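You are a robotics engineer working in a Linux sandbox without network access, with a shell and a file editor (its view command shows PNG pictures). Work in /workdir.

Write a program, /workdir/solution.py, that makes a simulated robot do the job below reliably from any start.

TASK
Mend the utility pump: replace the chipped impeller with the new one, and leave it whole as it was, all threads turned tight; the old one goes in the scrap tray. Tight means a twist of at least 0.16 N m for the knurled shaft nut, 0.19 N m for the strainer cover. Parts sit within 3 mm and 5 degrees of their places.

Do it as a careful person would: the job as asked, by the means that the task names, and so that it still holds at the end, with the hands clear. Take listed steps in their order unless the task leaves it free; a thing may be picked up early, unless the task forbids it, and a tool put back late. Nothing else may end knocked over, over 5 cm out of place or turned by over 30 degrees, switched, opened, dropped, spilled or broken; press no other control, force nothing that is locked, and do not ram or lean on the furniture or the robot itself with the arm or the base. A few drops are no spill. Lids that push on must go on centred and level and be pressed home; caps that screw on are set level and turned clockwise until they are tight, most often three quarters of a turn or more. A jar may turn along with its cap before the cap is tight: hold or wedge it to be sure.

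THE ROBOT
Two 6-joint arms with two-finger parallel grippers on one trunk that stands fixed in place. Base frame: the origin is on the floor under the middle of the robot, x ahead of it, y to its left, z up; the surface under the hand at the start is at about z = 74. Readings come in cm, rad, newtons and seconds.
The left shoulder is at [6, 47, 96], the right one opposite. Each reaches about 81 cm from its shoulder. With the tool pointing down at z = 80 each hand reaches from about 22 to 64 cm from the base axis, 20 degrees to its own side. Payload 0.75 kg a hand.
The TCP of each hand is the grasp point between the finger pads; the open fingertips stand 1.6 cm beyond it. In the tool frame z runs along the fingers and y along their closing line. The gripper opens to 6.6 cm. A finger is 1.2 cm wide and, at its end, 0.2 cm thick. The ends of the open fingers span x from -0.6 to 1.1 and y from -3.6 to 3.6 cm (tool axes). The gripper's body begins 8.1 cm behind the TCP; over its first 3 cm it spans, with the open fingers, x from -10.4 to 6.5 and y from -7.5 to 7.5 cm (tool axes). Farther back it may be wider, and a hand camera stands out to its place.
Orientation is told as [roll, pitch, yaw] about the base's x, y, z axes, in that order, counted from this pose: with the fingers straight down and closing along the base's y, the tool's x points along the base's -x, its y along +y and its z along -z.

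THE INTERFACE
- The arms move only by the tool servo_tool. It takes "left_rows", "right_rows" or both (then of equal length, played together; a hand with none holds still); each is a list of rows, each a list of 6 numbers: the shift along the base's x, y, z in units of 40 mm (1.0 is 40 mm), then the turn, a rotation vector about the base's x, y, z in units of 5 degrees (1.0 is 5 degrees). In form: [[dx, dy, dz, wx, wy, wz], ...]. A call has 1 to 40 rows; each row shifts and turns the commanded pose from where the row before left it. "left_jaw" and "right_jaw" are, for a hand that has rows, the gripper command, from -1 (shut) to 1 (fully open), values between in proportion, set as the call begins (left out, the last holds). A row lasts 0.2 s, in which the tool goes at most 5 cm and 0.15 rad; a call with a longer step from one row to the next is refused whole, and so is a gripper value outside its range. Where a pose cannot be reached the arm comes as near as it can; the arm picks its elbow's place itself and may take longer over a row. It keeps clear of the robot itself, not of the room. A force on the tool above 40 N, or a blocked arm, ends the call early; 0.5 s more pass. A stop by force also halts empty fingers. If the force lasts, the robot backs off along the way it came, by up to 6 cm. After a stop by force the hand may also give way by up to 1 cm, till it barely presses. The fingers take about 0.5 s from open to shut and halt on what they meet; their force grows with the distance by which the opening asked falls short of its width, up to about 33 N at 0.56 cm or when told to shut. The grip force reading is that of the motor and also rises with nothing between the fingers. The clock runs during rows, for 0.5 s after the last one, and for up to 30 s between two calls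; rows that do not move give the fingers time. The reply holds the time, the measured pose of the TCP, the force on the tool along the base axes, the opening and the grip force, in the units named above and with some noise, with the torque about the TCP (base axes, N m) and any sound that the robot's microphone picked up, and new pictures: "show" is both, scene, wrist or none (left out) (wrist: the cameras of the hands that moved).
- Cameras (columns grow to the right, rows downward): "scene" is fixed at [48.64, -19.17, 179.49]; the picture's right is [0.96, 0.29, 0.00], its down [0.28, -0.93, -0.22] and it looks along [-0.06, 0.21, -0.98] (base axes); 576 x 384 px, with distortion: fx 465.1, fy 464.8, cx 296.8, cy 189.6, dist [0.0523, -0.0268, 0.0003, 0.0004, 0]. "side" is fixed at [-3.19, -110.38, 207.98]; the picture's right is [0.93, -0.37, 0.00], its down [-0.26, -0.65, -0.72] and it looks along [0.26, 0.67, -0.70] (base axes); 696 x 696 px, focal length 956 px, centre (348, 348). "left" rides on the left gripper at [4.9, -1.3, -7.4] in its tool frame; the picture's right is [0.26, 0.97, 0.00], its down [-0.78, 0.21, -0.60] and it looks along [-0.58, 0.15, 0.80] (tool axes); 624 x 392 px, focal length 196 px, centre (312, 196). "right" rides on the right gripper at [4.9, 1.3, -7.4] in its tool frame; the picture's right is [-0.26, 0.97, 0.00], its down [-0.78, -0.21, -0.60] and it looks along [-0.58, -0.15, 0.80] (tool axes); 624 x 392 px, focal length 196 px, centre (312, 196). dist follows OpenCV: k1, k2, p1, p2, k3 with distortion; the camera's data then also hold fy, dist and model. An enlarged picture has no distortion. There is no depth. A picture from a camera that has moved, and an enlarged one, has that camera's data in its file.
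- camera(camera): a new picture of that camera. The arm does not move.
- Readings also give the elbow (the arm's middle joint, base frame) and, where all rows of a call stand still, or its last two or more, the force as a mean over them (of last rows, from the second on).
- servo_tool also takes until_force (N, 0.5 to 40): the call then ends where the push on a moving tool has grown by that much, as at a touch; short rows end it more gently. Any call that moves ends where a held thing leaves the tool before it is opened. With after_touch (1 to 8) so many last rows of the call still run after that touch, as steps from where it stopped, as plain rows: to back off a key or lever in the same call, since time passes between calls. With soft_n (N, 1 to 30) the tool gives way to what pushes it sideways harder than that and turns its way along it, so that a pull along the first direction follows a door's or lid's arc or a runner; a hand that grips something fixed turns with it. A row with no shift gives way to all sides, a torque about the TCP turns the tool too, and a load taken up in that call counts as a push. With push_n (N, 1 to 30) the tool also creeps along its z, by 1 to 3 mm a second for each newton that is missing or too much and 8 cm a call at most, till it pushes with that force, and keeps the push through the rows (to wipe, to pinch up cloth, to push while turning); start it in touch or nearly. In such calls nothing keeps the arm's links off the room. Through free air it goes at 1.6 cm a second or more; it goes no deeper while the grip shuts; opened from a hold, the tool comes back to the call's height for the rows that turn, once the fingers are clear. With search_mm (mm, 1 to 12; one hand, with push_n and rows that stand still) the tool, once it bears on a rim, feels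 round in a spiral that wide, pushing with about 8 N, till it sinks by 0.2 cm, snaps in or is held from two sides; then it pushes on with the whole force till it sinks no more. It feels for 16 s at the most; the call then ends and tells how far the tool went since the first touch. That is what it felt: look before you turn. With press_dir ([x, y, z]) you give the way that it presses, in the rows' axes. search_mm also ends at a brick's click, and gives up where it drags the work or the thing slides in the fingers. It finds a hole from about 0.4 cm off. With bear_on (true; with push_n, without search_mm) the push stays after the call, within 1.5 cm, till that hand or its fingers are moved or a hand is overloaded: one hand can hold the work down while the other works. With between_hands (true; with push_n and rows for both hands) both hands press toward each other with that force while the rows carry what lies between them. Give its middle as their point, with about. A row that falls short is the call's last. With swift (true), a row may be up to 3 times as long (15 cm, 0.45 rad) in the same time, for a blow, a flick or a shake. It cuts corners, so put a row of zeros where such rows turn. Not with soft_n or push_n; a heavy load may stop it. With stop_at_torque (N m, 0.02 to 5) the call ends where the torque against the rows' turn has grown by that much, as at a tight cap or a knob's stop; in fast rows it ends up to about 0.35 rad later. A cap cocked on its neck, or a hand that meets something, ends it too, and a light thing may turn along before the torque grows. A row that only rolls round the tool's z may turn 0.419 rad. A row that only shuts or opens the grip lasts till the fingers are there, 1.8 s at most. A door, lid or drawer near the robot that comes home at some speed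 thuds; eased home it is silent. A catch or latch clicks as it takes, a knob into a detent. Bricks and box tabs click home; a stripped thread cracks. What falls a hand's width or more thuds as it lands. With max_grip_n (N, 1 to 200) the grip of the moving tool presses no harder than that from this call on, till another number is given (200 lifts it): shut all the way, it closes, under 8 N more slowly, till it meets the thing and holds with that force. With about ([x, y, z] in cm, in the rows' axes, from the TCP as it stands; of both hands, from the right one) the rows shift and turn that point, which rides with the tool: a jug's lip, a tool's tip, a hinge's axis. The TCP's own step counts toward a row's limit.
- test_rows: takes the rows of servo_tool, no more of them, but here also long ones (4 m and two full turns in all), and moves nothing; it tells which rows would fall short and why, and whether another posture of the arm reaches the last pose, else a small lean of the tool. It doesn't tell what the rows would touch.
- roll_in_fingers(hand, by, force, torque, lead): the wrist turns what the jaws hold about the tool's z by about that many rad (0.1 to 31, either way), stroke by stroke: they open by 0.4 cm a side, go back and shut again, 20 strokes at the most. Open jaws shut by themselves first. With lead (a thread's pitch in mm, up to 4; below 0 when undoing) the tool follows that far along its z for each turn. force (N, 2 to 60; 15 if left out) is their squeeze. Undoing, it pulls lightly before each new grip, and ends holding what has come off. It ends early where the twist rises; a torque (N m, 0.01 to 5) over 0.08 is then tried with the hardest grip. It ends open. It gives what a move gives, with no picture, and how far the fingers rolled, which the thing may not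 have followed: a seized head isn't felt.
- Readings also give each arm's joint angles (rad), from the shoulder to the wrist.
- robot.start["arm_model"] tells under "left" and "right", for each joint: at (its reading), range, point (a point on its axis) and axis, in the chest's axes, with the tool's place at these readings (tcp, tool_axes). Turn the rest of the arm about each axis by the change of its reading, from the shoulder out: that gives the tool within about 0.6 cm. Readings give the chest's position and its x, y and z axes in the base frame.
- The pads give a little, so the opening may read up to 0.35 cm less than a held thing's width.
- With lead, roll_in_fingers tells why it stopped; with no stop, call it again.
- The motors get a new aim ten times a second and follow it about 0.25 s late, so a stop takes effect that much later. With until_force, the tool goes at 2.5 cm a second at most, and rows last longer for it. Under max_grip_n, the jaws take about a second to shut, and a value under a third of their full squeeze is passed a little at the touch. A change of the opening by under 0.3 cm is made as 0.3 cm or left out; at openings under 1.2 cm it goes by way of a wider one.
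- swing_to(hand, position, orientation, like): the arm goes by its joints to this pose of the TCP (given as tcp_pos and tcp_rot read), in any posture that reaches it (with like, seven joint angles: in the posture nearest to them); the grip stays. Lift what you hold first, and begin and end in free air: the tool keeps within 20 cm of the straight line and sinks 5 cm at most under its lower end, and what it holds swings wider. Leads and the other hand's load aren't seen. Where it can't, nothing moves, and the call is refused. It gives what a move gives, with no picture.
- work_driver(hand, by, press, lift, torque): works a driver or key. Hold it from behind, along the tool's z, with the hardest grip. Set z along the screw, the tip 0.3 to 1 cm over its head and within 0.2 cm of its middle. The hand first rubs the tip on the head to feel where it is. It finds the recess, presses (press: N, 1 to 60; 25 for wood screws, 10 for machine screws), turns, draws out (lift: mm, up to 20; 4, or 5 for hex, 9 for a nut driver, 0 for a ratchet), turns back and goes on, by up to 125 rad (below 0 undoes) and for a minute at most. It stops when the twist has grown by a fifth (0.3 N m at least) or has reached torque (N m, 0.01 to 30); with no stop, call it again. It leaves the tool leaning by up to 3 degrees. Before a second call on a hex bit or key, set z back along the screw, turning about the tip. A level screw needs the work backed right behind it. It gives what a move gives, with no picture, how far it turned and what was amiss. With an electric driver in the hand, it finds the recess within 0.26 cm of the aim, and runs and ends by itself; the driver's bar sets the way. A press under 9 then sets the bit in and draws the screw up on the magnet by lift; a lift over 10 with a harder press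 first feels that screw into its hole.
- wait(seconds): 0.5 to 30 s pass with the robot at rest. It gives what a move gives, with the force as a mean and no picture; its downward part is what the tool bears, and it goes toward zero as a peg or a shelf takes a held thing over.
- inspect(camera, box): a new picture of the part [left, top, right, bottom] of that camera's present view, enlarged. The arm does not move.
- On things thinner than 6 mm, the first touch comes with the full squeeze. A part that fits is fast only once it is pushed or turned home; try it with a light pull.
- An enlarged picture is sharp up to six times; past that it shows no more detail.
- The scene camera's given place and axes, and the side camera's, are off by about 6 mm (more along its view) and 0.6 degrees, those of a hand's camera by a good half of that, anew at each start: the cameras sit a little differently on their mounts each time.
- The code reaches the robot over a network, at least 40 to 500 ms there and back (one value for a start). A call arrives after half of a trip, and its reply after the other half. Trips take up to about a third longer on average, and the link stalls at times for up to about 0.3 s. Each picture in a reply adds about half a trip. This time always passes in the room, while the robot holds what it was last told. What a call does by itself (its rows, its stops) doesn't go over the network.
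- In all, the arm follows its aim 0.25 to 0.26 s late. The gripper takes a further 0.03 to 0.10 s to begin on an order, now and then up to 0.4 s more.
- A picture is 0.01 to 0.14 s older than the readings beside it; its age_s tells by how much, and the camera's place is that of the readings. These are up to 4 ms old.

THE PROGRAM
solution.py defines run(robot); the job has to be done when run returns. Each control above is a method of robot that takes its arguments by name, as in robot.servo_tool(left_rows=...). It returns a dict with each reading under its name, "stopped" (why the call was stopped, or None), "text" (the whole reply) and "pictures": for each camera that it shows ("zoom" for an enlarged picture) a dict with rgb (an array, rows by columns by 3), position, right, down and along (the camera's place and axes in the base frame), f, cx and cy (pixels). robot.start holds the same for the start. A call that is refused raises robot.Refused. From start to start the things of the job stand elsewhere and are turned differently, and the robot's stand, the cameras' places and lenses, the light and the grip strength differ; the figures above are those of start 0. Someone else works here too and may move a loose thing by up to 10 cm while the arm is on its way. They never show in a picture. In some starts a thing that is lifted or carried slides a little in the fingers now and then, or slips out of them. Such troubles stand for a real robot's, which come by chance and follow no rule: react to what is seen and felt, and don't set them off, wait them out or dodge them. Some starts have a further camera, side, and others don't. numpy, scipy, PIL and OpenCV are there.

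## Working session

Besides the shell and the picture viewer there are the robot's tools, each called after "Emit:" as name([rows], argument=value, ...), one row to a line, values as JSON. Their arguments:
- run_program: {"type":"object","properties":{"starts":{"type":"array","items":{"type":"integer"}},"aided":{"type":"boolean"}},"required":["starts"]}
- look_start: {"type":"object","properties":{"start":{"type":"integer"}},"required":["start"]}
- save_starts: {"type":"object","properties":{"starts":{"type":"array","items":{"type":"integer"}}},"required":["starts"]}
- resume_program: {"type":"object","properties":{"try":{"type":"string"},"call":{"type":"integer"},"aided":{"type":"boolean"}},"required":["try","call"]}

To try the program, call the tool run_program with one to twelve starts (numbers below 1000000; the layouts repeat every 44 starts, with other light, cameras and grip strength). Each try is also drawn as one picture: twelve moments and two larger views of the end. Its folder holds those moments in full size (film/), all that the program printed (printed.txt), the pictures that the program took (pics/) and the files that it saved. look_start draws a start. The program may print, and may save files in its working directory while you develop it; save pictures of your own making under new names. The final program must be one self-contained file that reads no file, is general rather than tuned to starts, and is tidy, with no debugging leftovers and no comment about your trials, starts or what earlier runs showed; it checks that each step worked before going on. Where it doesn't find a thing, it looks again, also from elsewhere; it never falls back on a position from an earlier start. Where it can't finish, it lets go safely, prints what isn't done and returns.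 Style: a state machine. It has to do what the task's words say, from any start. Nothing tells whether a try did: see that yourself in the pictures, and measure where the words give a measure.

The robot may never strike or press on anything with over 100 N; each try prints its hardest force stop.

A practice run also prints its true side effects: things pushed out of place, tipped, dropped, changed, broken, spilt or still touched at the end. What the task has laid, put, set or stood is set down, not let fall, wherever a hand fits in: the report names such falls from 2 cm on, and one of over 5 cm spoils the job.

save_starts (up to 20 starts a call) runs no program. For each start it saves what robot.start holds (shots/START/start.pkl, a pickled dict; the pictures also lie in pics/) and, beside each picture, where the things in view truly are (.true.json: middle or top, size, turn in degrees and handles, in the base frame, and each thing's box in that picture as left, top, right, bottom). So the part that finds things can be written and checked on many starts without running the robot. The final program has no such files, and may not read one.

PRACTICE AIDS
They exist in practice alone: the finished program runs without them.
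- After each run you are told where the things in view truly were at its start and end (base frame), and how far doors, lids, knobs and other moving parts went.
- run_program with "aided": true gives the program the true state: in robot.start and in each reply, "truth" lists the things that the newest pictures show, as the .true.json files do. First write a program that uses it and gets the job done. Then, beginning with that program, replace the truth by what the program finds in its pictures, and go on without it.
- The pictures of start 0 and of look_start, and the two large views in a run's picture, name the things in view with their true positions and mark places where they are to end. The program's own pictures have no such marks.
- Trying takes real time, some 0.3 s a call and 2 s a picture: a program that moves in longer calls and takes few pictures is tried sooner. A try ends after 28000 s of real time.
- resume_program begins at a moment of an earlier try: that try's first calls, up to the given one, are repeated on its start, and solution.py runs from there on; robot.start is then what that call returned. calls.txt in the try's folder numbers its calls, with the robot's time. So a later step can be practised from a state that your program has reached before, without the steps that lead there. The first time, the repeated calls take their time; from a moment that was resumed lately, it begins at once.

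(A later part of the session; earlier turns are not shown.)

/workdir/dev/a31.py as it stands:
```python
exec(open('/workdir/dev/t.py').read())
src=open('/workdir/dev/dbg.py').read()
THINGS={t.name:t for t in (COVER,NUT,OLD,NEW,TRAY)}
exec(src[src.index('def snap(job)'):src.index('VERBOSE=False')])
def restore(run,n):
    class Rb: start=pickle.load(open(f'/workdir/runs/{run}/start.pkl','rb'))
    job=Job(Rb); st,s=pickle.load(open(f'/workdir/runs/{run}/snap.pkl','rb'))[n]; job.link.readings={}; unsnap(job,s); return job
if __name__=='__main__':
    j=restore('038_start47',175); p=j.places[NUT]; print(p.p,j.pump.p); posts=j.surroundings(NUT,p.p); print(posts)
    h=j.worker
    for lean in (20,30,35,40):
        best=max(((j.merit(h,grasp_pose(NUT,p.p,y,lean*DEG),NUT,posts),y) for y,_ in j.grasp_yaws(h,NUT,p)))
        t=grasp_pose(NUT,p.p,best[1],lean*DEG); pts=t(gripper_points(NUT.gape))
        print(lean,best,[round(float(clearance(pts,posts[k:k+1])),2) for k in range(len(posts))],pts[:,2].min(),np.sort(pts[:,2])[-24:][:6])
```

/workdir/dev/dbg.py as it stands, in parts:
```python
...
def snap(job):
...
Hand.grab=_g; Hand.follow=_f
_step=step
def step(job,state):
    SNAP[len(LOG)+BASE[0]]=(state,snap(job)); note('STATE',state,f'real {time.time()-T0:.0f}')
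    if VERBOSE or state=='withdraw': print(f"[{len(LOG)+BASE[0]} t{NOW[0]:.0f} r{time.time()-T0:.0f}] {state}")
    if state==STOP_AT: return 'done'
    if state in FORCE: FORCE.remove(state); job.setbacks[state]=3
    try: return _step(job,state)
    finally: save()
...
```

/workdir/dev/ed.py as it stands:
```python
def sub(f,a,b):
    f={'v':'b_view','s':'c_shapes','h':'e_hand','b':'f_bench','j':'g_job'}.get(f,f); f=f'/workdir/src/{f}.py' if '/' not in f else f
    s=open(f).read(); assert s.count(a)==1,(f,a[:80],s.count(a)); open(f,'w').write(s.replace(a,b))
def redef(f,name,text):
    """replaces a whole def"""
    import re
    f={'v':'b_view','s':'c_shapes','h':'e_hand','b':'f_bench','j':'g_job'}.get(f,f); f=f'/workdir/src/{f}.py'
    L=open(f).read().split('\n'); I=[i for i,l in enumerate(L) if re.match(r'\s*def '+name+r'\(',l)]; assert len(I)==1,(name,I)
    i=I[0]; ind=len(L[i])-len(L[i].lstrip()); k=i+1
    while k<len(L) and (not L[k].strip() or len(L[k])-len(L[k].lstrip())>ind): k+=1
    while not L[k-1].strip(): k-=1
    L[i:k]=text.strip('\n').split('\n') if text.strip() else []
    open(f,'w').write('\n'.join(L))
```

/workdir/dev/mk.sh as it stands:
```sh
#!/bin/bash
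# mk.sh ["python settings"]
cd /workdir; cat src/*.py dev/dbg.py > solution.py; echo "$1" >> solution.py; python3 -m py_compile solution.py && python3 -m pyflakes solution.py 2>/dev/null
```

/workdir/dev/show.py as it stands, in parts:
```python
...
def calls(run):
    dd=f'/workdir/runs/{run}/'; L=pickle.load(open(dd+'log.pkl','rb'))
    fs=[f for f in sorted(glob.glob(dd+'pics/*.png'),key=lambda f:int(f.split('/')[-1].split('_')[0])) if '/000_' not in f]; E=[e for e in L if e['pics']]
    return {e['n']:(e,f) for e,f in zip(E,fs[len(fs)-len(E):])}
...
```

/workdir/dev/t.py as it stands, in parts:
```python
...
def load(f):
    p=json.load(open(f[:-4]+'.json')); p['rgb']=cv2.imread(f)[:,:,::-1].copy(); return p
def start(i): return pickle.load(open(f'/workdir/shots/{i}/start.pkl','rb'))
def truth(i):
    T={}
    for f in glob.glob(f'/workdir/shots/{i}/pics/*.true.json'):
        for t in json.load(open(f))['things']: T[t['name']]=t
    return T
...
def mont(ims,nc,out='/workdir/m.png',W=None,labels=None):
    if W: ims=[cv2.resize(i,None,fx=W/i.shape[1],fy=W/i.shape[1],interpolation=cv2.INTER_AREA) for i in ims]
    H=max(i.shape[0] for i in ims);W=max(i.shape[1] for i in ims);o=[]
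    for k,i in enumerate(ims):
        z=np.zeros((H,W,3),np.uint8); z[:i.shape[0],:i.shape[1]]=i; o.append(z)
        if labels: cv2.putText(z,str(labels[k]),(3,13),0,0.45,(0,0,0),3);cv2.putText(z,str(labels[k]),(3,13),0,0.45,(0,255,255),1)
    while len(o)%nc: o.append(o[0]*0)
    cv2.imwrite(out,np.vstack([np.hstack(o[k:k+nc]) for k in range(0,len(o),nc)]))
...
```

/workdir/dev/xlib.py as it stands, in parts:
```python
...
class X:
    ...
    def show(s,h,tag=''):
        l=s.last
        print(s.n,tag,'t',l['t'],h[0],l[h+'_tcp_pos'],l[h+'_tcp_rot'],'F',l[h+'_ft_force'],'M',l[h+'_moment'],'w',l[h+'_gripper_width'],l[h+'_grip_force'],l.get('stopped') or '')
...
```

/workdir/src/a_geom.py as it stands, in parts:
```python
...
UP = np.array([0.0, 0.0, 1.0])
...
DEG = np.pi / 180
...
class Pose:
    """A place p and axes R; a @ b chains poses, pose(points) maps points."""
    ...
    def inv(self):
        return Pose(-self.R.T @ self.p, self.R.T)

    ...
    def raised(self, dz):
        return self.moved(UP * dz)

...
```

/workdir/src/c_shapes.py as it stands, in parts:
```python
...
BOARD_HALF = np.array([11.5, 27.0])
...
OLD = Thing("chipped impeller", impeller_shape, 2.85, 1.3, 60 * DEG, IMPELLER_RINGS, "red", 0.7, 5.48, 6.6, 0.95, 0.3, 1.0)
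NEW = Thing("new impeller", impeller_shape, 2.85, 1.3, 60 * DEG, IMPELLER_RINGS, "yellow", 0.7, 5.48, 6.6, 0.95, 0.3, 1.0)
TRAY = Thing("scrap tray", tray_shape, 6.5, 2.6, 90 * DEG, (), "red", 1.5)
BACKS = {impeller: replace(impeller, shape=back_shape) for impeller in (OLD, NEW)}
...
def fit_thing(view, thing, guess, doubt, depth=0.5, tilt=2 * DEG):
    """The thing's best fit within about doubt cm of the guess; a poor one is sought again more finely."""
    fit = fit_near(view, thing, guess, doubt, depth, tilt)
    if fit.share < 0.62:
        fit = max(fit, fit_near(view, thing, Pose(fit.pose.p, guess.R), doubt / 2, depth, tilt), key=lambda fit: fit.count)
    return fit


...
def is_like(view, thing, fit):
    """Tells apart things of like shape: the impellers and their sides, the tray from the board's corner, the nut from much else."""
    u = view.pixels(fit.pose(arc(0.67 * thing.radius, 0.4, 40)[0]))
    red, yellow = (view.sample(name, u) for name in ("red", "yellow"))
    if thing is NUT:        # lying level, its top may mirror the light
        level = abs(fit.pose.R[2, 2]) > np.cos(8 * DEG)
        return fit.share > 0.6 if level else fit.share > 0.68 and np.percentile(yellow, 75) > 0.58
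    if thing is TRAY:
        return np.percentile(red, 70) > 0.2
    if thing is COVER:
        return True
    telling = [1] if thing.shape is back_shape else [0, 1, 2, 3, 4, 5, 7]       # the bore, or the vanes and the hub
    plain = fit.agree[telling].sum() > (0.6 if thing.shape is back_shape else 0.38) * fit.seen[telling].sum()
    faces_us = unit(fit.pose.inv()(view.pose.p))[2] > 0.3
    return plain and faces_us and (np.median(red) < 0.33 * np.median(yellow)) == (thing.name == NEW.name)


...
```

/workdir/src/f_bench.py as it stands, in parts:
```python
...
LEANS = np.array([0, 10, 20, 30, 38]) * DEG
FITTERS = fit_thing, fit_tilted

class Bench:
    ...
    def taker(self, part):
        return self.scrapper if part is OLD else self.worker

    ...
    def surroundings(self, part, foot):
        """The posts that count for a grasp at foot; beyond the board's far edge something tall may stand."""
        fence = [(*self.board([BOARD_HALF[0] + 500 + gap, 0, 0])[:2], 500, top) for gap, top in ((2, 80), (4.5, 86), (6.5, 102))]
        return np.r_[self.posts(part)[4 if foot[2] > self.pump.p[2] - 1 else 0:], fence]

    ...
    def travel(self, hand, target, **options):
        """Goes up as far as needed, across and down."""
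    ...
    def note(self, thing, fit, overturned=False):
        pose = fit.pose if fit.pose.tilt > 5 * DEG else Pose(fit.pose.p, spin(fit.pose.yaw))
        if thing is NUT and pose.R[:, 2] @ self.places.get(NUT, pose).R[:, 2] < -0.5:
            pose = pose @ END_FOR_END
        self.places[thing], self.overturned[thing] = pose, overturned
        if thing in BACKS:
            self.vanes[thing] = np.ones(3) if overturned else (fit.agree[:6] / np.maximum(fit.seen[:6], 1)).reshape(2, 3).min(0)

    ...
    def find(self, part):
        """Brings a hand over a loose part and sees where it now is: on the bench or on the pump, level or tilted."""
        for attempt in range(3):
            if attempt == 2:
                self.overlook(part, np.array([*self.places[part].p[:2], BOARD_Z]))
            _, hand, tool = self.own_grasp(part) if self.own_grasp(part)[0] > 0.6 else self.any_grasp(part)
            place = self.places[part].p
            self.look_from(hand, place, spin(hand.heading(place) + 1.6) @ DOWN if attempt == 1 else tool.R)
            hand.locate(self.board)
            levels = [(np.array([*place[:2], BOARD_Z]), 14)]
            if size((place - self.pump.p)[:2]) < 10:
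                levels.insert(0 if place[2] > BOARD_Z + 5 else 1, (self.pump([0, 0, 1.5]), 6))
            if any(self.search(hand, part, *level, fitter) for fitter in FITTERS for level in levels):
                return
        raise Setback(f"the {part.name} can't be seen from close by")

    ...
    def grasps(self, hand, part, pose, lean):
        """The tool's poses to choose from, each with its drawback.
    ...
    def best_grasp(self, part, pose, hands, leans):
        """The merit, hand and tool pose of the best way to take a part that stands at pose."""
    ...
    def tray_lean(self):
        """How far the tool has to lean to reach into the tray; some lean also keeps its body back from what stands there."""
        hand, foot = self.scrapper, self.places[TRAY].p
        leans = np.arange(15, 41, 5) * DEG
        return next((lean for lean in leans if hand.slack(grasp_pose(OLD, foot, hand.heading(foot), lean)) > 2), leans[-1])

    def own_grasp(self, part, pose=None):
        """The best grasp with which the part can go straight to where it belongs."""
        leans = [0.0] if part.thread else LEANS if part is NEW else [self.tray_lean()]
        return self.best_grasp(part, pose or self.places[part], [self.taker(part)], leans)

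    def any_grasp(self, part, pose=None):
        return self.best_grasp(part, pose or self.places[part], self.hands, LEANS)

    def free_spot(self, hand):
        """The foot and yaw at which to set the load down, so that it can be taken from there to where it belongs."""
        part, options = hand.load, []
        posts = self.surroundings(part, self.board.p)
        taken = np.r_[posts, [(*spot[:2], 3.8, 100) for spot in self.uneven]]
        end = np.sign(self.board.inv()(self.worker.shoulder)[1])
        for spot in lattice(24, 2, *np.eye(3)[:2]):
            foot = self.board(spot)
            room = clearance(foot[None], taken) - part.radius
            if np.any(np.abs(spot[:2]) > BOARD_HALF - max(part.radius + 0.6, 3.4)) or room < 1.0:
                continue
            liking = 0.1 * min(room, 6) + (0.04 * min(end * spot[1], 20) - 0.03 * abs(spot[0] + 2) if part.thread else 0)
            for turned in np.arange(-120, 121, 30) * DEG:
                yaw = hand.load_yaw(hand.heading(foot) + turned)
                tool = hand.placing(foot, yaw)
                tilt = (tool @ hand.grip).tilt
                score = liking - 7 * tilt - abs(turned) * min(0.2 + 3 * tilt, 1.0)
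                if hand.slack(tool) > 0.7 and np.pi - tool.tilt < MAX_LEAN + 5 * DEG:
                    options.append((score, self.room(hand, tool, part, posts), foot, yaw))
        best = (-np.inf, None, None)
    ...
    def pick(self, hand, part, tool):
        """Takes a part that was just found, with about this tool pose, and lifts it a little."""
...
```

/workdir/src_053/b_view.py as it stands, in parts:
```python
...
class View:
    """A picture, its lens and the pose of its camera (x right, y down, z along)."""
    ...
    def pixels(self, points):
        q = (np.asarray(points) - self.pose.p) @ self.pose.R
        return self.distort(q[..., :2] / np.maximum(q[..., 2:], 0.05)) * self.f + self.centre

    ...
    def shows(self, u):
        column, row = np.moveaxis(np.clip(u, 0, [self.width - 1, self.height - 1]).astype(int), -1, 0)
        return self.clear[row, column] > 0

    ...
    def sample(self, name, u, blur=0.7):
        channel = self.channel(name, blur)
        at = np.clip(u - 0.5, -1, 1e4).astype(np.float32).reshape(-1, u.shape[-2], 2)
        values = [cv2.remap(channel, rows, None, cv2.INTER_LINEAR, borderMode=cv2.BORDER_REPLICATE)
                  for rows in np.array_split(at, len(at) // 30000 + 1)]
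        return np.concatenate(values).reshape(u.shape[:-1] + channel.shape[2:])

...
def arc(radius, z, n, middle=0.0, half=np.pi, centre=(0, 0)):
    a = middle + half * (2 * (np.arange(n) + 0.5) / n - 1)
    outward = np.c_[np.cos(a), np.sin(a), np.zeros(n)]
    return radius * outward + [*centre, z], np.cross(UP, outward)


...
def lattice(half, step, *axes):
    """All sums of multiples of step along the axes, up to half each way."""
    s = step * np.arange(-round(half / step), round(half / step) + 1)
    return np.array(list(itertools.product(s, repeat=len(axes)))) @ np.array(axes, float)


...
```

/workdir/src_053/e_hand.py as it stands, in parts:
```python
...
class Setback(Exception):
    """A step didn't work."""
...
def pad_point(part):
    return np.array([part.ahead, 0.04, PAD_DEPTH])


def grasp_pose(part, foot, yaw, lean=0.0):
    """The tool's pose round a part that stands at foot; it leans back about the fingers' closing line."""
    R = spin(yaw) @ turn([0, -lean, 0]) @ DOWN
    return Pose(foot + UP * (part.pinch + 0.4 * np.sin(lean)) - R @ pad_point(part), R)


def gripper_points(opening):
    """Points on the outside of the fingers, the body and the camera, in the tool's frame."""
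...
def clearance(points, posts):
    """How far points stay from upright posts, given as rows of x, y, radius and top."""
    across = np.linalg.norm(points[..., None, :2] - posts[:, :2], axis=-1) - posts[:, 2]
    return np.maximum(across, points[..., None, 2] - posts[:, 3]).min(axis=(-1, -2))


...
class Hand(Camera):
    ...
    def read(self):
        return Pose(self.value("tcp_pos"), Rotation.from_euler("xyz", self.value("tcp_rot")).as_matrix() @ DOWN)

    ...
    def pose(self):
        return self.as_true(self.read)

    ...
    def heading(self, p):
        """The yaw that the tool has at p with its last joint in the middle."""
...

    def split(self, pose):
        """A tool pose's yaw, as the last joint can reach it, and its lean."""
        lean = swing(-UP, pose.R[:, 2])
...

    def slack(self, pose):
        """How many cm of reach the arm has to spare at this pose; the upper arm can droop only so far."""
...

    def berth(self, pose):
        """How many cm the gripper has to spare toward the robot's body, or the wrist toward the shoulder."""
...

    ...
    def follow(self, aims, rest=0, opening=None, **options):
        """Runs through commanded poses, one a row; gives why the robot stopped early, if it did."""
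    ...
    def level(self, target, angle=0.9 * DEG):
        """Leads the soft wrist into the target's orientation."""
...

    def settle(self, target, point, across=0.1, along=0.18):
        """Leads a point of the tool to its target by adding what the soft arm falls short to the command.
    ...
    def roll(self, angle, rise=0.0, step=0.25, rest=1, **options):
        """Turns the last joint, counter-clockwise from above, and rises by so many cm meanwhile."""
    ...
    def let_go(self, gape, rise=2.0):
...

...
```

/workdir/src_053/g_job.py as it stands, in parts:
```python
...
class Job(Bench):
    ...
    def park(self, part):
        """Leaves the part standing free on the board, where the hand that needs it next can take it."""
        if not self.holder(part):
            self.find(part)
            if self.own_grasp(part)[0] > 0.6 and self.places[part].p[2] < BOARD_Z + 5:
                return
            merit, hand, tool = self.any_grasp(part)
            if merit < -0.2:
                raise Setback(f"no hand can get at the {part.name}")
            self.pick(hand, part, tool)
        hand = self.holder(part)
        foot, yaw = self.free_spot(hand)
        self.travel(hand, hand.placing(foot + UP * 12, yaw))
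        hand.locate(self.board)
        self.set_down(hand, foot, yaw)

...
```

```bash
cd /workdir && nproc && cat > /tmp/t9.py <<'E'
import sys; run=sys.argv[1]; sys.argv=['x',run]; __name__='x'; exec(open('/workdir/dev/show.py').read())
cv2.setNumThreads(1)
C=calls(run); out=[]
for n,(e,f) in C.items():
    for x in e.get('fits',[])[:1]:
        if 'impeller' not in x[0] or e.get('load'): continue
        th=OLD if 'chip' in x[0] else NEW; v=View(load(f),Pose(*e['vpose'])); g=Pose(x[4],x[5])
        if run=='053_start232' and n>345: continue
        b=fit_thing(v,BACKS[th],g,1.2,1.5)
        if b.agree[1]>0.6*b.seen[1] and b.share>0.52:
            u=v.pixels(b.pose(arc(1.9,1.48,72)[0])); s=v.sample('shade',u); ok=v.shows(u); d=np.abs(s-np.roll(s,2))[ok&np.roll(ok,2)]
            print(run,n,e['side'],x[0][:4],'front',round(x[3],2),'back',b.pose.p.round(1),round(b.pose.tilt/DEG),b.agree,b.seen,is_like(v,BACKS[th],b),'rough',np.round(np.percentile(d,[50,80,90]),2))
E
ls runs | grep -E '^05[03]_' | OMP_NUM_THREADS=1 xargs -P 4 -n 1 python3 /tmp/t9.py 2>&1 | sort > /tmp/o9.txt; wc -l /tmp/o9.txt; grep 232 /tmp/o9.txt; grep -v 232 /tmp/o9.txt | awk '{print}' | head -70
```

```text
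2
120 /tmp/o9.txt
    C=calls(run); out=[]
    C=calls(run); out=[]
    C=calls(run); out=[]
    C=calls(run); out=[]
    C=calls(run); out=[]
    C=calls(run); out=[]
    C=calls(run); out=[]
    C=calls(run); out=[]
    C=calls(run); out=[]
    C=calls(run); out=[]
    C=calls(run); out=[]
    C=calls(run); out=[]
    C=calls(run); out=[]
    C=calls(run); out=[]
    C=calls(run); out=[]
    C=calls(run); out=[]
    C=calls(run); out=[]
    C=calls(run); out=[]
    C=calls(run); out=[]
    C=calls(run); out=[]
    C=calls(run); out=[]
    C=calls(run); out=[]
    C=calls(run); out=[]
    C=calls(run); out=[]
  File "/tmp/t9.py", line 3, in <module>
  File "/tmp/t9.py", line 3, in <module>
  File "/tmp/t9.py", line 3, in <module>
  File "/tmp/t9.py", line 3, in <module>
  File "/tmp/t9.py", line 3, in <module>
  File "/tmp/t9.py", line 3, in <module>
  File "/tmp/t9.py", line 3, in <module>
  File "/tmp/t9.py", line 3, in <module>
  File "/tmp/t9.py", line 3, in <module>
  File "/tmp/t9.py", line 3, in <module>
  File "/tmp/t9.py", line 3, in <module>
  File "/tmp/t9.py", line 3, in <module>
  File "/tmp/t9.py", line 3, in <module>
  File "/tmp/t9.py", line 3, in <module>
  File "/tmp/t9.py", line 3, in <module>
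  File "/tmp/t9.py", line 3, in <module>
  File "/tmp/t9.py", line 3, in <module>
  File "/tmp/t9.py", line 3, in <module>
  File "/tmp/t9.py", line 3, in <module>
  File "/tmp/t9.py", line 3, in <module>
  File "/tmp/t9.py", line 3, in <module>
  File "/tmp/t9.py", line 3, in <module>
  File "/tmp/t9.py", line 3, in <module>
  File "/tmp/t9.py", line 3, in <module>
  File "<string>", line 5, in calls
  File "<string>", line 5, in calls
  File "<string>", line 5, in calls
  File "<string>", line 5, in calls
  File "<string>", line 5, in calls
  File "<string>", line 5, in calls
  File "<string>", line 5, in calls
  File "<string>", line 5, in calls
  File "<string>", line 5, in calls
  File "<string>", line 5, in calls
  File "<string>", line 5, in calls
  File "<string>", line 5, in calls
  File "<string>", line 5, in calls
  File "<string>", line 5, in calls
  File "<string>", line 5, in calls
  File "<string>", line 5, in calls
  File "<string>", line 5, in calls
  File "<string>", line 5, in calls
  File "<string>", line 5, in calls
  File "<string>", line 5, in calls
  File "<string>", line 5, in calls
  File "<string>", line 5, in calls
```

```bash
cd /workdir && sed -i 's/\brun\b/RN/g' /tmp/t9.py && time (ls runs | grep -E '^05[03]_' | OMP_NUM_THREADS=1 xargs -P 2 -n 1 python3 /tmp/t9.py 2>&1 | sort > /tmp/o9.txt); wc -l /tmp/o9.txt; grep 232 /tmp/o9.txt | cut -c1-150 | head -12; grep -v 232 /tmp/o9.txt | grep True | cut -c1-150 | head -40
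```

```text
24 /tmp/o9.txt
053_start232 17 scene new  front 0.91 back [ 31.6 -12.4  74.1] 0 [41 19] [48 30] True rough [0.03 0.23 0.43]
053_start232 288 right chip front 0.4 back [ 54.1 -34.4  74. ] 1 [40 30] [48 30] True rough [0.03 0.09 0.13]
053_start232 291 right chip front 0.26 back [ 54.2 -34.4  74. ] 0 [40 30] [48 30] True rough [0.02 0.09 0.13]
053_start232 293 right chip front 0.32 back [ 54.1 -34.4  74.1] 0 [40 30] [48 30] True rough [0.03 0.09 0.13]
053_start232 320 scene chip front 0.49 back [ 54.3 -35.5  72.7] 1 [45 30] [48 30] True rough [0.02 0.08 0.13]
053_start232 323 scene chip front 0.45 back [ 54.4 -35.5  72.6] 1 [44 30] [48 30] True rough [0.02 0.09 0.13]
053_start232 327 scene chip front 0.92 back [ 31.6 -12.4  74.2] 0 [40 19] [48 30] False rough [0.03 0.16 0.42]
053_start232 328 scene chip front 0.46 back [ 54.3 -35.5  72.7] 1 [45 30] [48 30] True rough [0.03 0.08 0.13]
053_start232 331 scene chip front 0.3 back [ 54.4 -35.5  72.5] 0 [47 30] [48 30] True rough [0.03 0.1  0.13]
053_start232 337 side chip front 0.32 back [ 54.2 -34.7  72.7] 1 [37 30] [48 30] True rough [0.02 0.09 0.14]
053_start232 344 side chip front 0.31 back [ 54.2 -34.7  72.7] 1 [37 30] [48 30] True rough [0.03 0.09 0.13]
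050_start134 247 left new  front 0.93 back [30.9 -2.3 76.1] 1 [20 25] [48 30] True rough [0.09 0.32 0.44]
050_start134 252 left new  front 0.87 back [30.9 -2.3 76. ] 1 [16 30] [48 30] True rough [0.09 0.27 0.48]
050_start135 313 left new  front 0.89 back [29.8 -3.1 75.9] 1 [17 30] [48 30] True rough [0.08 0.27 0.41]
050_start137 242 left new  front 0.93 back [36.6  7.1 76. ] 1 [14 30] [48 30] True rough [0.1  0.26 0.41]
050_start137 246 left new  front 0.91 back [36.6  7.1 76. ] 1 [17 30] [48 30] True rough [0.11 0.23 0.38]
050_start148 260 left new  front 0.93 back [37.5  2.6 76.2] 0 [16 28] [48 30] True rough [0.12 0.27 0.5 ]
053_start147 248 left new  front 0.93 back [37.4 -2.5 76.2] 1 [17 29] [48 30] True rough [0.1  0.28 0.42]
053_start147 252 left new  front 0.93 back [37.5 -2.5 76.1] 1 [19 30] [48 30] True rough [0.11 0.25 0.36]
053_start180 247 left new  front 0.94 back [35.8  2.7 75.9] 1 [15 30] [48 30] True rough [0.11 0.26 0.42]
053_start180 251 left new  front 0.93 back [35.8  2.8 76.1] 1 [14 30] [48 30] True rough [0.09 0.26 0.44]
053_start181 258 left new  front 0.93 back [35.2  7.1 76.1] 1 [17 30] [48 30] True rough [0.1  0.25 0.46]
053_start183 266 left new  front 0.93 back [36.5  9.2 76. ] 1 [15 30] [48 30] True rough [0.12 0.3  0.43]
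053_start187 257 left new  front 0.92 back [40.6  2.2 76.1] 0 [15 30] [48 30] True rough [0.11 0.25 0.5 ]
real	1m31.999s
user	2m24.973s
sys	0m11.946s
```

```bash
cd /workdir && python3 - <<'E'
import sys; sys.path.insert(0,'dev')
from ed import *
sub('s','''    telling = [1] if thing.shape is back_shape else [0, 1, 2, 3, 4, 5, 7]       # the bore, or the vanes and the hub
    plain = fit.agree[telling].sum() > (0.6 if thing.shape is back_shape else 0.38) * fit.seen[telling].sum()
''','''    if thing.shape is back_shape:
        plain = np.all(fit.agree > [0.6, 0.75] * fit.seen)
    else:
        telling = [0, 1, 2, 3, 4, 5, 7]         # the vanes and the hub
        plain = fit.agree[telling].sum() > 0.38 * fit.seen[telling].sum()
''')
E
sh dev/mk.sh "RESUME=('053_start232',275); STOP_AT='fetch new'; VERBOSE=True"; grep -n -E "STATE|SETBACK" runs/053_start232/trace.txt | sed -n 8,16p; python3 - <<'E'
import pickle
s=pickle.load(open('/workdir/runs/053_start232/start.pkl','rb'))
print(s['arm_model']['left']['range'], s['arm_model']['left']['at'])
E
```

```text
153:189 t345 STATE park nut real 365
164:206 t375 STATE pull old real 398
182:226 t410 STATE pass old on real 433
192:244 t440 STATE fetch old real 463
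209:268 t473 STATE scrap old real 488
217:275 t487 SETBACK the chipped impeller has left the fingers
218:275 t487 STATE check tray real 501
227:284 t520 SETBACK the chipped impeller isn't seen in the tray
228:284 t520 STATE fetch old real 545
[[-3.05433, 3.05433], [-1.81514, 1.22173], [0.0, 0.0], [0.03491, 3.10669], [-3.05433, 3.05433], [-1.8326, 2.19911], [-3.05433, 3.05433]] [0.94335, 0.48538, 0.00017, 0.94824, 0.00192, 1.73294, 0.93864]
```

Emit:
resume_program(try="053_start232", call=275, aided=true)

```text
start 232: the program ran to its end; ended at 609 s after 59 calls; force stops 0; side effects: pump impeller worn was dropped, not set down; picture: runs/054_start232/film.png
truly, at the start (base frame, cm): new impeller middle [31.0, -12.5, 76.9], turned -90.0 degrees; strainer cover middle [38.5, 0.0, 90.3], turned -90.0 degrees; scrap tray inside top [63.1, -35.4, 74.4], turned -113.0 degrees; utility pump middle [40.0, 0.0, 83.0], turned -90.0 degrees; pump repair board middle [36.5, 0.0, 75.5], turned -90.0 degrees; leaflet middle [66.5, 5.6, 87.3], turned -77.0 degrees
truly, at the end (base frame, cm): new impeller middle [31.0, -12.5, 76.9], turned -90.0 degrees; knurled shaft nut middle [28.1, -21.9, 76.0], turned 145.0 degrees; strainer cover middle [40.6, -22.2, 78.5], turned 174.0 degrees; chipped impeller middle [53.5, -35.4, 74.7], turned -153.0 degrees; scrap tray inside top [63.1, -35.4, 74.4], turned -113.0 degrees; scrap tray middle [63.1, -35.4, 75.3], turned -113.0 degrees; utility pump middle [39.9, -0.1, 83.0], turned -90.0 degrees; pump repair board middle [36.5, 0.0, 75.5], turned -90.0 degrees
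[275 t0 r447] check tray
check tray: the chipped impeller isn't seen in the tray.
[284 t533 r509] fetch old
fetch old: the chipped impeller has to be taken anew.
[288 t536 r514] pass old on
pass old on: no hand can get at the chipped impeller.
[292 t541 r519] pass old on
pass old on: no hand can get at the chipped impeller.
[296 t546 r524] pass old on
pass old on: no hand can get at the chipped impeller.
[300 t550 r529] pass old on
pass old on: no hand can get at the chipped impeller.
[311 t571 r543] pass old on
pass old on: no hand can get at the chipped impeller.
[315 t576 r547] pass old on
pass old on: no hand can get at the chipped impeller.
[319 t581 r552] pass old on
pass old on: no hand can get at the chipped impeller.
[330 t602 r569] pass old on
pass old on: no hand can get at the chipped impeller.
```

```bash
cd /workdir && cat > /tmp/t10.py <<'E'
__name__='x'; exec(open('/workdir/dev/a31.py').read())
j=restore('054_start232',292); p=j.places[OLD]; print(p.p,p.yaw/DEG,j.overturned,j.places[TRAY].p,j.board.p,[ (t.name,q.p) for t,q in j.places.items()])
posts=j.surroundings(OLD,p.p); h=j.scrapper
for lean in (0,10,20,30,38):
    for tool,d in j.grasps(h,OLD,p,lean*DEG):
        pts=tool(gripper_points(OLD.gape)); c=[float(clearance(pts,posts[k:k+1])) for k in range(len(posts))]; k=int(np.argmin(c))
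        print(lean,round((h.split(tool)[0]-h.heading(p.p))/DEG),'room',round(min(c),2),posts[k].round(1),'berth',round(h.berth(tool),1),'slack',round(h.slack(tool),1))
E
python3 /tmp/t10.py
```

```text
[ 53.985 -34.638  73.681] -2.5875350504728276 {Thing(name='scrap tray', shape=<function tray_shape at 0x7f2158447c40>, radius=6.5, height=2.6, period=1.5707963267948966, rings=(), channel='red', face=1.5, width=0, gape=0, pinch=0, ahead=0, seat=0, thread=None): False, Thing(name='chipped impeller', shape=<function impeller_shape at 0x7f2158447ec0>, radius=2.85, height=1.3, period=1.0471975511965976, rings=((2.7, 0.16, 0.33, 1), (0.66, 0.14, 1.48, 1)), channel='red', face=0.7, width=5.48, gape=6.6, pinch=0.95, ahead=0.3, seat=1.0, thread=None): True} [ 63.655 -34.702  73.624] [36.972  0.062 75.4  ] [('strainer cover', array([ 40.994, -21.978,  75.4  ])), ('new impeller', array([ 31.602, -12.362,  75.4  ])), ('scrap tray', array([ 63.655, -34.702,  73.624])), ('shaft nut', array([ 28.728, -21.946,  75.4  ])), ('chipped impeller', array([ 53.985, -34.638,  73.681]))]
0 -108 room -5.97 [553.   -0.6 500.   86. ] berth 30.0 slack 9.6
0 -48 room -8.08 [555.   -0.6 500.  102. ] berth 31.1 slack 9.3
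0 12 room -8.87 [555.   -0.6 500.  102. ] berth 31.1 slack 9.1
0 72 room -5.97 [550.5  -0.6 500.   80. ] berth 30.1 slack 9.3
0 132 room -5.33 [553.   -0.6 500.   86. ] berth 27.1 slack 9.6
10 -108 room -6.34 [553.   -0.6 500.   86. ] berth 30.1 slack 8.4
10 -48 room -6.7 [555.   -0.6 500.  102. ] berth 29.6 slack 11.5
10 12 room -7.26 [555.   -0.6 500.  102. ] berth 29.5 slack 12.5
10 72 room -5.98 [553.   -0.6 500.   86. ] berth 30.0 slack 10.2
10 132 room -6.06 [553.   -0.6 500.   86. ] berth 28.6 slack 7.1
20 -108 room -6.56 [553.   -0.6 500.   86. ] berth 30.2 slack 6.8
20 -48 room -5.11 [555.   -0.6 500.  102. ] berth 28.2 slack 13.3
20 12 room -5.4 [555.   -0.6 500.  102. ] berth 26.6 slack 15.3
20 72 room -5.9 [553.   -0.6 500.   86. ] berth 29.9 slack 10.6
20 132 room -6.71 [553.   -0.6 500.   86. ] berth 30.3 slack 4.4
30 -108 room -6.64 [553.   -0.6 500.   86. ] berth 30.2 slack 5.0
30 -48 room -5.1 [550.5  -0.6 500.   80. ] berth 26.6 slack 14.3
30 12 room -4.43 [550.5  -0.6 500.   80. ] berth 23.4 slack 17.3
30 72 room -5.89 [550.5  -0.6 500.   80. ] berth 29.8 slack 10.5
30 132 room -7.88 [553.   -0.6 500.   86. ] berth 32.2 slack 1.6
38 -108 room -6.7 [553.   -0.6 500.   86. ] berth 30.3 slack 3.4
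38 -48 room -5.12 [550.5  -0.6 500.   80. ] berth 25.5 slack 14.5
38 12 room -4.46 [550.5  -0.6 500.   80. ] berth 21.1 slack 17.8
38 72 room -5.9 [550.5  -0.6 500.   80. ] berth 29.7 slack 9.9
38 132 room -8.78 [553.   -0.6 500.   86. ] berth 33.8 slack -0.7
```

```bash
cd /workdir && ls shots | tr '\n' ' '; cat > /tmp/t11.py <<'E'
exec(open('/workdir/dev/t.py').read())
ims=[];lab=[]
for i in range(20):
    try: s=start(i)
    except Exception: continue
    T=truth(i); b=T['pump repair board']; c=np.array(b['centre'])
    print(i,c,[(k,(np.array(t.get('centre') or t.get('top'))-c).round(1).tolist(),t.get('size'),t.get('yaw')) for k,t in T.items() if not any(w in k for w in ('impeller','cover','pump','nut','inside'))])
    if i in (0,3,5,8,11,12): ims.append(s['pictures']['scene']['rgb'][:,:,::-1].copy()); lab.append(i)
mont(ims,3,labels=lab)
E
python3 /tmp/t11.py | cut -c1-330
```

```text
0 1 10 11 12 13 14 15 16 17 18 19 2 3 4 5 6 7 8 9 0 [36.5 10.  75.5] [('leaflet', [28.9, -1.5, 11.8], [42.0, 19.3, 26.5], -80.0)]
1 [41.5 10.  75.5] [('leaflet', [24.1, -5.6, 11.8], [42.0, 19.3, 26.5], -93.0)]
2 [36.5 10.  75.5] [('leaflet', [24.2, -6.9, 11.8], [42.0, 19.3, 26.5], -88.0)]
3 [36.5 10.  75.5] [('leaflet', [28.1, 1.7, 11.8], [42.0, 19.3, 26.5], -102.0), ('scrap tray', [16.7, -39.8, -0.2], [12.0, 12.0, 2.6], -101.0)]
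4 [41.5 15.  75.5] [('leaflet', [25.4, -6.1, 11.8], [42.0, 19.3, 26.5], -83.0), ('scrap tray', [23.3, -37.2, -0.2], [12.0, 12.0, 2.6], -80.0)]
5 [41.5 20.  75.5] [('scrap tray', [12.6, -41.5, -0.2], [12.0, 12.0, 2.6], -56.0)]
6 [41.5 10.  75.5] [('scrap tray', [12.4, -49.1, -0.2], [12.0, 12.0, 2.6], -89.0)]
7 [41.5 20.  75.5] [('leaflet', [30.2, 4.2, 11.8], [42.0, 19.3, 26.5], -106.0)]
8 [41.5 15.  75.5] []
9 [36.5 10.  75.5] [('leaflet', [32.1, 2.5, 11.8], [42.0, 19.3, 26.5], -88.0)]
10 [41.5 20.  75.5] [('leaflet', [27.6, 3.3, 11.8], [42.0, 19.3, 26.5], -79.0)]
11 [46.5 15.  75.5] []
12 [36.5  0.  75.5] [('leaflet', [30.0, 5.5, 11.8], [42.0, 19.3, 26.5], -78.0)]
13 [36.5  5.  75.5] [('leaflet', [29.1, 5.4, 11.8], [42.0, 19.3, 26.5], -90.0)]
14 [36.5  5.  75.5] [('scrap tray', [11.5, -41.0, -0.2], [12.0, 12.0, 2.6], -128.0), ('leaflet', [31.8, 0.9, 11.8], [42.0, 19.3, 26.5], -87.0)]
15 [41.5 10.  75.5] [('scrap tray', [16.3, -42.2, -0.2], [12.0, 12.0, 2.6], -66.0)]
16 [41.5 15.  75.5] [('leaflet', [24.7, -9.5, 11.8], [42.0, 19.3, 26.5], -94.0)]
17 [41.5 15.  75.5] []
18 [46.5 15.  75.5] []
19 [36.5  5.  75.5] [('scrap tray', [9.6, -37.5, -0.2], [12.0, 12.0, 2.6], -111.0), ('leaflet', [31.7, -9.6, 11.8], [42.0, 19.3, 26.5], -85.0)]
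```

View /workdir/m.png

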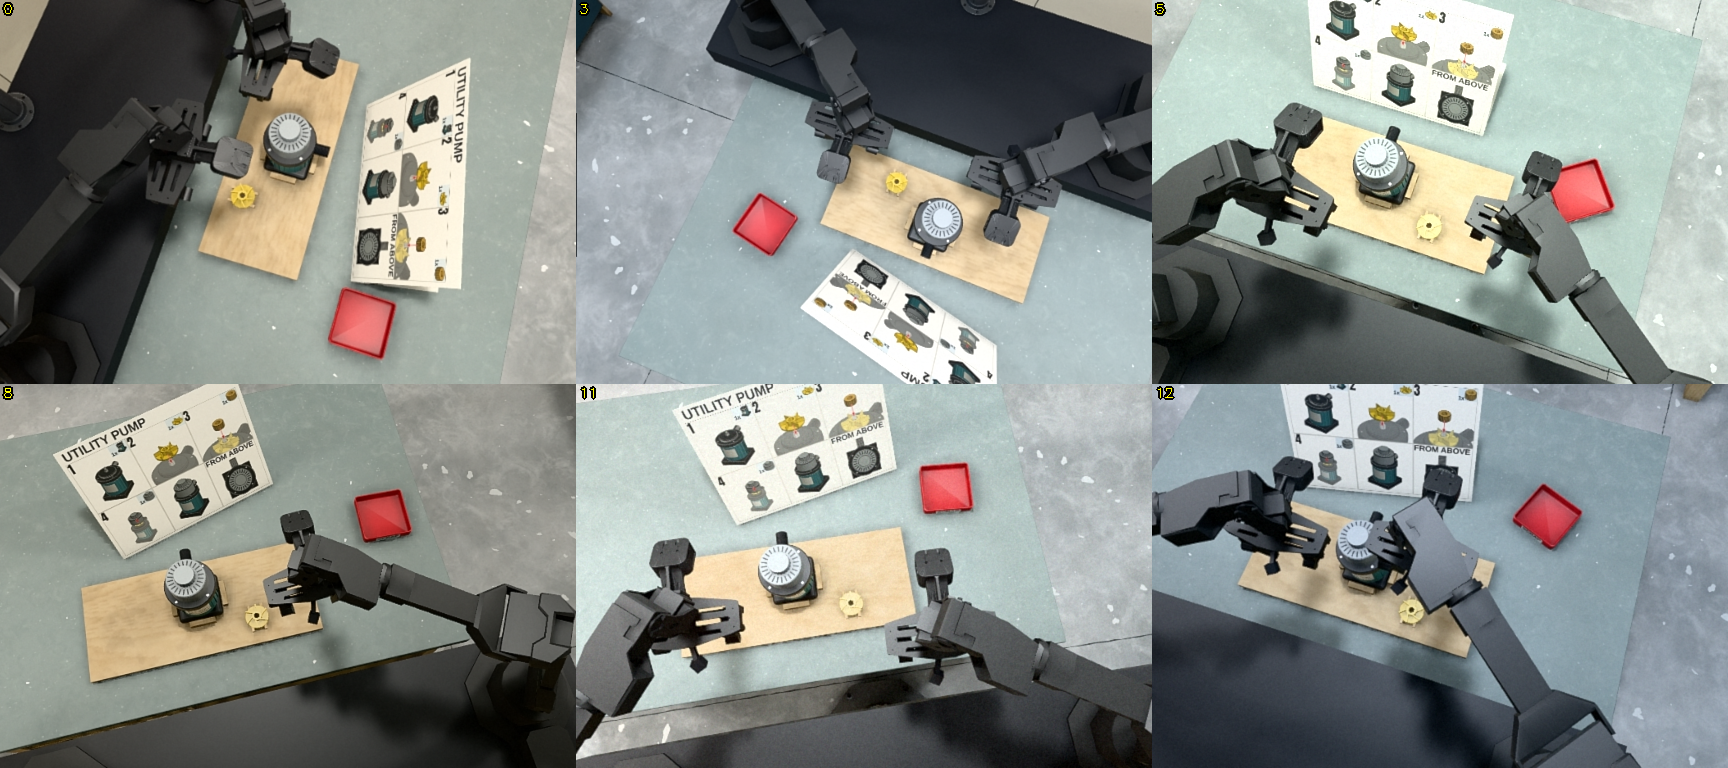

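```bash
cd /workdir && python3 - <<'E'
import sys; sys.path.insert(0,'dev')
from ed import *
redef('b','surroundings','''    def surroundings(self, part, foot):
        """The posts that count for a grasp at foot. Something tall may stand beyond the board, or beyond a part beside it."""
        x, _, z = self.board.inv()(foot)
        edge = max(BOARD_HALF[0], x + 4 if z < -0.7 else 0)
        fence = [(*self.board([edge + 500 + gap, 0, 0])[:2], 500, top) for gap, top in ((2, 80), (4.5, 86), (6.5, 102))]
        return np.r_[self.posts(part)[4 if foot[2] > self.pump.p[2] - 1 else 0:], fence]
''')
E
python3 /tmp/t10.py | tail -25
```

```text
0 -108 room -0.14 [ 57.3 -34.3   0.4  76.2] berth 30.0 slack 9.6
0 -48 room -0.54 [562.5  -0.7 500.   86. ] berth 31.1 slack 9.3
0 12 room -1.33 [562.5  -0.7 500.   86. ] berth 31.1 slack 9.1
0 72 room -0.06 [ 57.3 -34.3   0.4  76.2] berth 30.1 slack 9.3
0 132 room 0.56 [ 58.5 -31.5   0.4  76.2] berth 27.1 slack 9.6
10 -108 room -0.11 [ 57.3 -34.3   0.4  76.2] berth 30.1 slack 8.4
10 -48 room 0.84 [562.5  -0.7 500.   86. ] berth 29.6 slack 11.5
10 12 room -0.09 [ 55.9 -37.6   0.4  76.2] berth 29.5 slack 12.5
10 72 room -0.04 [ 57.3 -34.3   0.4  76.2] berth 30.0 slack 10.2
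10 132 room 0.28 [ 58.5 -31.5   0.4  76.2] berth 28.6 slack 7.1
20 -108 room -0.03 [ 57.3 -34.3   0.4  76.2] berth 30.2 slack 6.8
20 -48 room 1.22 [ 58.  -32.6   0.4  76.2] berth 28.2 slack 13.3
20 12 room -0.14 [ 55.9 -37.6   0.4  76.2] berth 26.6 slack 15.3
20 72 room -0.01 [ 57.3 -34.3   0.4  76.2] berth 29.9 slack 10.6
20 132 room -0.48 [560.   -0.7 500.   80. ] berth 30.3 slack 4.4
30 -108 room 0.08 [ 57.3 -34.3   0.4  76.2] berth 30.2 slack 5.0
30 -48 room 1.17 [ 58.  -32.6   0.4  76.2] berth 26.6 slack 14.3
30 12 room -0.23 [ 55.9 -37.6   0.4  76.2] berth 23.4 slack 17.3
30 72 room -0.0 [ 57.5 -33.7   0.4  76.2] berth 29.8 slack 10.5
30 132 room -1.45 [560.   -0.7 500.   80. ] berth 32.2 slack 1.6
38 -108 room 0.07 [ 57.1 -34.9   0.4  76.2] berth 30.3 slack 3.4
38 -48 room 1.15 [ 58.  -32.6   0.4  76.2] berth 25.5 slack 14.5
38 12 room -0.28 [ 55.9 -37.6   0.4  76.2] berth 21.1 slack 17.8
38 72 room -0.03 [ 57.5 -33.7   0.4  76.2] berth 29.7 slack 9.9
38 132 room -1.74 [560.   -0.7 500.   80. ] berth 33.8 slack -0.7
```

```bash
cd /workdir && sh dev/mk.sh "RESUME=('053_start232',275); STOP_AT='fetch new'; VERBOSE=True"; echo
```

```text
(no output)
```

Emit:
resume_program(try="053_start232", call=275, aided=true)

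```text
start 232: the program ran to its end; ended at 611 s after 60 calls; force stops 0; side effects: none; picture: runs/055_start232/film.png
truly, at the start (base frame, cm): new impeller middle [31.0, -12.5, 76.9], turned -90.0 degrees; strainer cover middle [38.5, 0.0, 90.3], turned -90.0 degrees; scrap tray inside top [63.1, -35.4, 74.4], turned -113.0 degrees; utility pump middle [40.0, 0.0, 83.0], turned -90.0 degrees; pump repair board middle [36.5, 0.0, 75.5], turned -90.0 degrees; leaflet middle [66.5, 5.6, 87.3], turned -77.0 degrees
truly, at the end (base frame, cm): new impeller middle [31.0, -12.5, 76.9], turned -90.0 degrees; knurled shaft nut middle [28.1, -21.9, 76.0], turned 145.0 degrees; strainer cover middle [40.6, -22.2, 78.5], turned 174.0 degrees; chipped impeller middle [62.9, -35.0, 75.1], turned -105.0 degrees; scrap tray inside top [63.0, -35.0, 74.4], turned -113.0 degrees; scrap tray middle [63.0, -35.0, 75.3], turned -113.0 degrees; utility pump middle [39.9, -0.1, 83.0], turned -90.0 degrees
[275 t0 r1] check tray
check tray: the chipped impeller isn't seen in the tray.
[284 t529 r57] fetch old
[306 t565 r85] scrap old
[328 t600 r121] check tray
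[335 t611 r129] fetch new
```

```bash
cd /workdir && cp -r src src_055 && python3 - <<'E'
import sys; sys.path.insert(0,'dev')
from ed import *
sub('h','(part.pinch + 0.4 * np.sin(lean))','(part.pinch + 0.4 * abs(np.sin(lean)))')
sub('b','''FITTERS = fit_thing''','''FORWARD, ON_RIM = -40 * DEG, 70 * DEG       # the leans between which an impeller is turned over
FITTERS = fit_thing''')
redef('b','own_grasp','''    def own_grasp(self, part, pose=None):
        """The best grasp with which the part can go straight to where it belongs, or else be turned over."""
        if part is NEW:
            leans = [FORWARD] if self.overturned[part] else LEANS
        else:
            leans = [self.tray_lean() if part is OLD else 0.0]
        return self.best_grasp(part, pose or self.places[part], [self.taker(part)], leans)
''')
sub('b','''    def free_spot(self, hand):
        """The foot and yaw at which to set the load down, so that it can be taken from there to where it belongs."""
        part, options = hand.load, []
        posts = self.surroundings(part, self.board.p)
        taken = np.r_[posts, [(*spot[:2], 3.8, 100) for spot in self.uneven]]
        end = np.sign(self.board.inv()(self.worker.shoulder)[1])
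        for spot in lattice(24, 2, *np.eye(3)[:2]):
            foot = self.board(spot)
            room = clearance(foot[None], taken) - part.radius
            if np.any(np.abs(spot[:2]) > BOARD_HALF - max(part.radius + 0.6, 3.4)) or room < 1.0:
                continue
            liking''','''    def spots(self, radius, posts):
        """The free spots of the board for a thing of this radius: in the board's frame, as a foot, and the room round it."""
        taken = np.r_[posts, [(*spot[:2], 3.8, 100) for spot in self.uneven]]
        for spot in lattice(24, 2, *np.eye(3)[:2]):
            foot = self.board(spot)
            room = clearance(foot[None], taken) - radius
            if np.all(np.abs(spot[:2]) <= BOARD_HALF - max(radius + 0.6, 3.4)) and room >= 1.0:
                yield spot, foot, room

    def free_spot(self, hand):
        """The foot and yaw at which to set the load down, so that it can be taken from there to where it belongs."""
        part, options = hand.load, []
        posts = self.surroundings(part, self.board.p)
        end = np.sign(self.board.inv()(self.worker.shoulder)[1])
        for spot, foot, room in self.spots(part.radius, posts):
            liking''')
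s=open('src/f_bench.py').read().rstrip('\n')+'''

    def tip_over(self, hand):
        """Leans the tool far back, so that the overturned load hangs rim down, and lets it tip onto its right side."""
        part, options = hand.load, []
        posts = self.surroundings(part, self.board.p)
        for _, foot, room in self.spots(part.radius + 1, posts):
            for turned in np.arange(-40, 41, 20) * DEG:
                tool = grasp_pose(part, foot + UP * (part.radius + 0.1), hand.heading(foot) + turned, ON_RIM)
                wrist = clearance((tool @ Pose([0, 0, -10]))(gripper_points(0)), posts)
                options.append((min(self.merit(hand, tool, part, posts), wrist) + 0.1 * min(room, 6) - abs(turned), foot, tool))
        merit, foot, tool = max(options, key=lambda option: option[0])
        if merit < 0.6:
            raise Setback(f"there is no room to turn the {part.name} over")
        self.travel(hand, tool.raised(4))
        hand.level(tool, 2 * DEG)
        hand.settle(tool, pad_point(part), 0.5, 0.3)
        self.places[part] = Pose(foot)
        hand.follow([], 5, opening=part.gape)
        hand.let_go(part.gape, 8.0)
'''
open('src/f_bench.py','w').write(s)
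sub('j','''                self.pick(hand, part, tool)
        if hand.load is not part''','''                self.pick(hand, part, tool)
                if part is NEW and self.overturned[part]:
                    self.tip_over(hand)
        if hand.load is not part''')
E
cat > /tmp/t12.py <<'E'
__name__='x'; exec(open('/workdir/dev/a31.py').read())
for RN in sorted(glob.glob('/workdir/runs/05[03]_*')):
    RN=RN.split('/')[-1]; S=pickle.load(open(f'/workdir/runs/{RN}/snap.pkl','rb')); ns=[n for n,(st,_) in S.items() if st=='fetch new']
    if not ns: continue
    j=restore(RN,ns[-1]); j.overturned[NEW]=True; h=j.worker; p=j.places[NEW]
    m,_,tool=j.own_grasp(NEW); out=[]
    h.load=NEW; h.grip=tool.inv()@p
    def tr(hand,t): out.append(t); raise Setback('ok')
    j.travel=tr
    try: j.tip_over(h)
    except Setback as e: msg=str(e)
    t=out[0] if out else None
    print(RN,ns[-1],h.name,'pump',j.pump.p[:2].round(),'new',p.p[:2].round(),'merit',round(m,1),round((h.split(tool)[0]-h.heading(p.p))/DEG),msg,t and (t.p.round(1),round((h.split(t)[0]-h.heading(t.p))/DEG),round(h.slack(t),1),round(h.berth(t),1)))
E
python3 /tmp/t12.py
```

```text
050_start133 318 left pump [43. 10.] new [36. -3.] merit 2.0 -151 ok (array([ 44. , -12. ,  84.3]), 20, np.float64(4.7), np.float64(14.6))
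050_start134 238 left pump [38. 10.] new [31. -2.] merit -0.6 -149 ok (array([ 39.6, -11.4,  84.3]), 20, np.float64(7.4), np.float64(9.5))
050_start135 304 left pump [37. 10.] new [29. -3.] merit -1.1 154 ok (array([ 38.6, -12. ,  84.3]), 20, np.float64(7.0), np.float64(9.6))
050_start137 233 left pump [44. 20.] new [37.  7.] merit 2.0 -99 ok (array([39.7, -1.6, 84.3]), 0, np.float64(16.2), np.float64(9.8))
050_start138 233 left pump [42. 11.] new [35. -1.] merit 1.7 -152 ok (array([ 44.1, -10.7,  84.3]), 20, np.float64(5.6), np.float64(15.1))
050_start139 250 left pump [43. 21.] new [36.  8.] merit 2.0 -99 ok (array([38.4, -0.3, 84.3]), 0, np.float64(15.9), np.float64(9.4))
050_start146 241 left pump [39.  6.] new [32. -7.] merit -1.1 -147 ok (array([ 30.7, -15.7,  84.3]), 0, np.float64(8.4), np.float64(2.1))
050_start148 251 left pump [45. 15.] new [37.  3.] merit 2.0 -96 ok (array([40.5, -6.1, 84.3]), 0, np.float64(13.6), np.float64(10.1))
050_start149 247 left pump [44. 15.] new [36.  2.] merit 2.0 -95 ok (array([45.5, -6.7, 84.3]), 20, np.float64(7.6), np.float64(13.8))
050_start150 237 left pump [48. 16.] new [41.  3.] merit 2.0 -100 ok (array([44.1, -5.4, 84.3]), 0, np.float64(10.3), np.float64(14.4))
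050_start151 251 left pump [38.  6.] new [30. -7.] merit -0.5 -146 ok (array([ 29.5, -15.4,  84.3]), 0, np.float64(8.4), np.float64(3.1))
053_start147 239 left pump [45. 10.] new [37. -2.] merit 2.0 -154 ok (array([ 46.1, -11.6,  84.3]), 20, np.float64(4.9), np.float64(13.8))
053_start176 248 left pump [37. 11.] new [30. -2.] merit -1.0 -147 ok (array([ 38.8, -10.6,  84.3]), 20, np.float64(6.6), np.float64(9.3))
053_start177 241 left pump [42.  9.] new [35. -3.] merit 1.9 -151 ok (array([ 43.8, -12.5,  84.3]), 20, np.float64(4.9), np.float64(14.5))
053_start178 241 left pump [38. 10.] new [31. -3.] merit -0.7 -148 ok (array([ 39.3, -11.7,  84.3]), 20, np.float64(7.5), np.float64(9.5))
053_start180 241 left pump [43. 15.] new [36.  3.] merit 2.0 -96 ok (array([44.5, -6.3, 84.3]), 20, np.float64(8.8), np.float64(14.8))
053_start181 249 left pump [43. 20.] new [36.  7.] merit 2.0 -98 ok (array([38.3, -1.6, 84.3]), 0, np.float64(16.3), np.float64(9.8))
053_start183 256 left pump [43. 22.] new [37.  9.] merit 2.0 -99 ok (array([39.4,  0.5, 84.3]), 0, np.float64(15.7), np.float64(9.5))
053_start187 247 left pump [48. 15.] new [41.  3.] merit 2.0 -100 ok (array([43.5, -6.6, 84.3]), 0, np.float64(10.5), np.float64(14.5))
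053_start189 255 left pump [39.  4.] new [31. -8.] merit 0.7 -146 ok (array([ 30.3, -16.9,  84.3]), 0, np.float64(8.9), np.float64(4.3))
053_start190 263 left pump [38.  5.] new [30. -7.] merit -1.3 -145 ok (array([ 29.4, -15.9,  84.3]), 0, np.float64(8.4), np.float64(2.3))
053_start194 239 left pump [50. 15.] new [43.  3.] merit 2.0 -101 ok (array([45.9, -6.2, 84.3]), 0, np.float64(10.2), np.float64(14.4))
```

```bash
cd /workdir && sed -i 's/self.overturned\[part\]/self.overturned.get(part)/' src/f_bench.py src/g_job.py && python3 - <<'E'
import sys; sys.path.insert(0,'dev')
from ed import *
sub('/workdir/dev/dbg.py','''    if state in FORCE:''','''    if state=='fetch new' and INVERT: INVERT.pop(); invert(job)
    if state in FORCE:''')
sub('/workdir/dev/dbg.py','''_step=step
''','''INVERT=[]
def invert(job):
    global ON_RIM
    job.find(NEW); job.overturned[NEW]=True; m,h,tool=job.own_grasp(NEW); job.pick(h,NEW,tool)
    keep=ON_RIM; ON_RIM=78*DEG; NEW.radius+=1.6; job.tip_over(h); NEW.radius-=1.6; ON_RIM=keep; job.overturned[NEW]=False; note('INVERTED')
_step=step
''')
E
sh dev/mk.sh "RESUME=('053_start180',241); STOP_AT='slip new on'; VERBOSE=True; INVERT=[1]"; echo
```

```text
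(no output)
```

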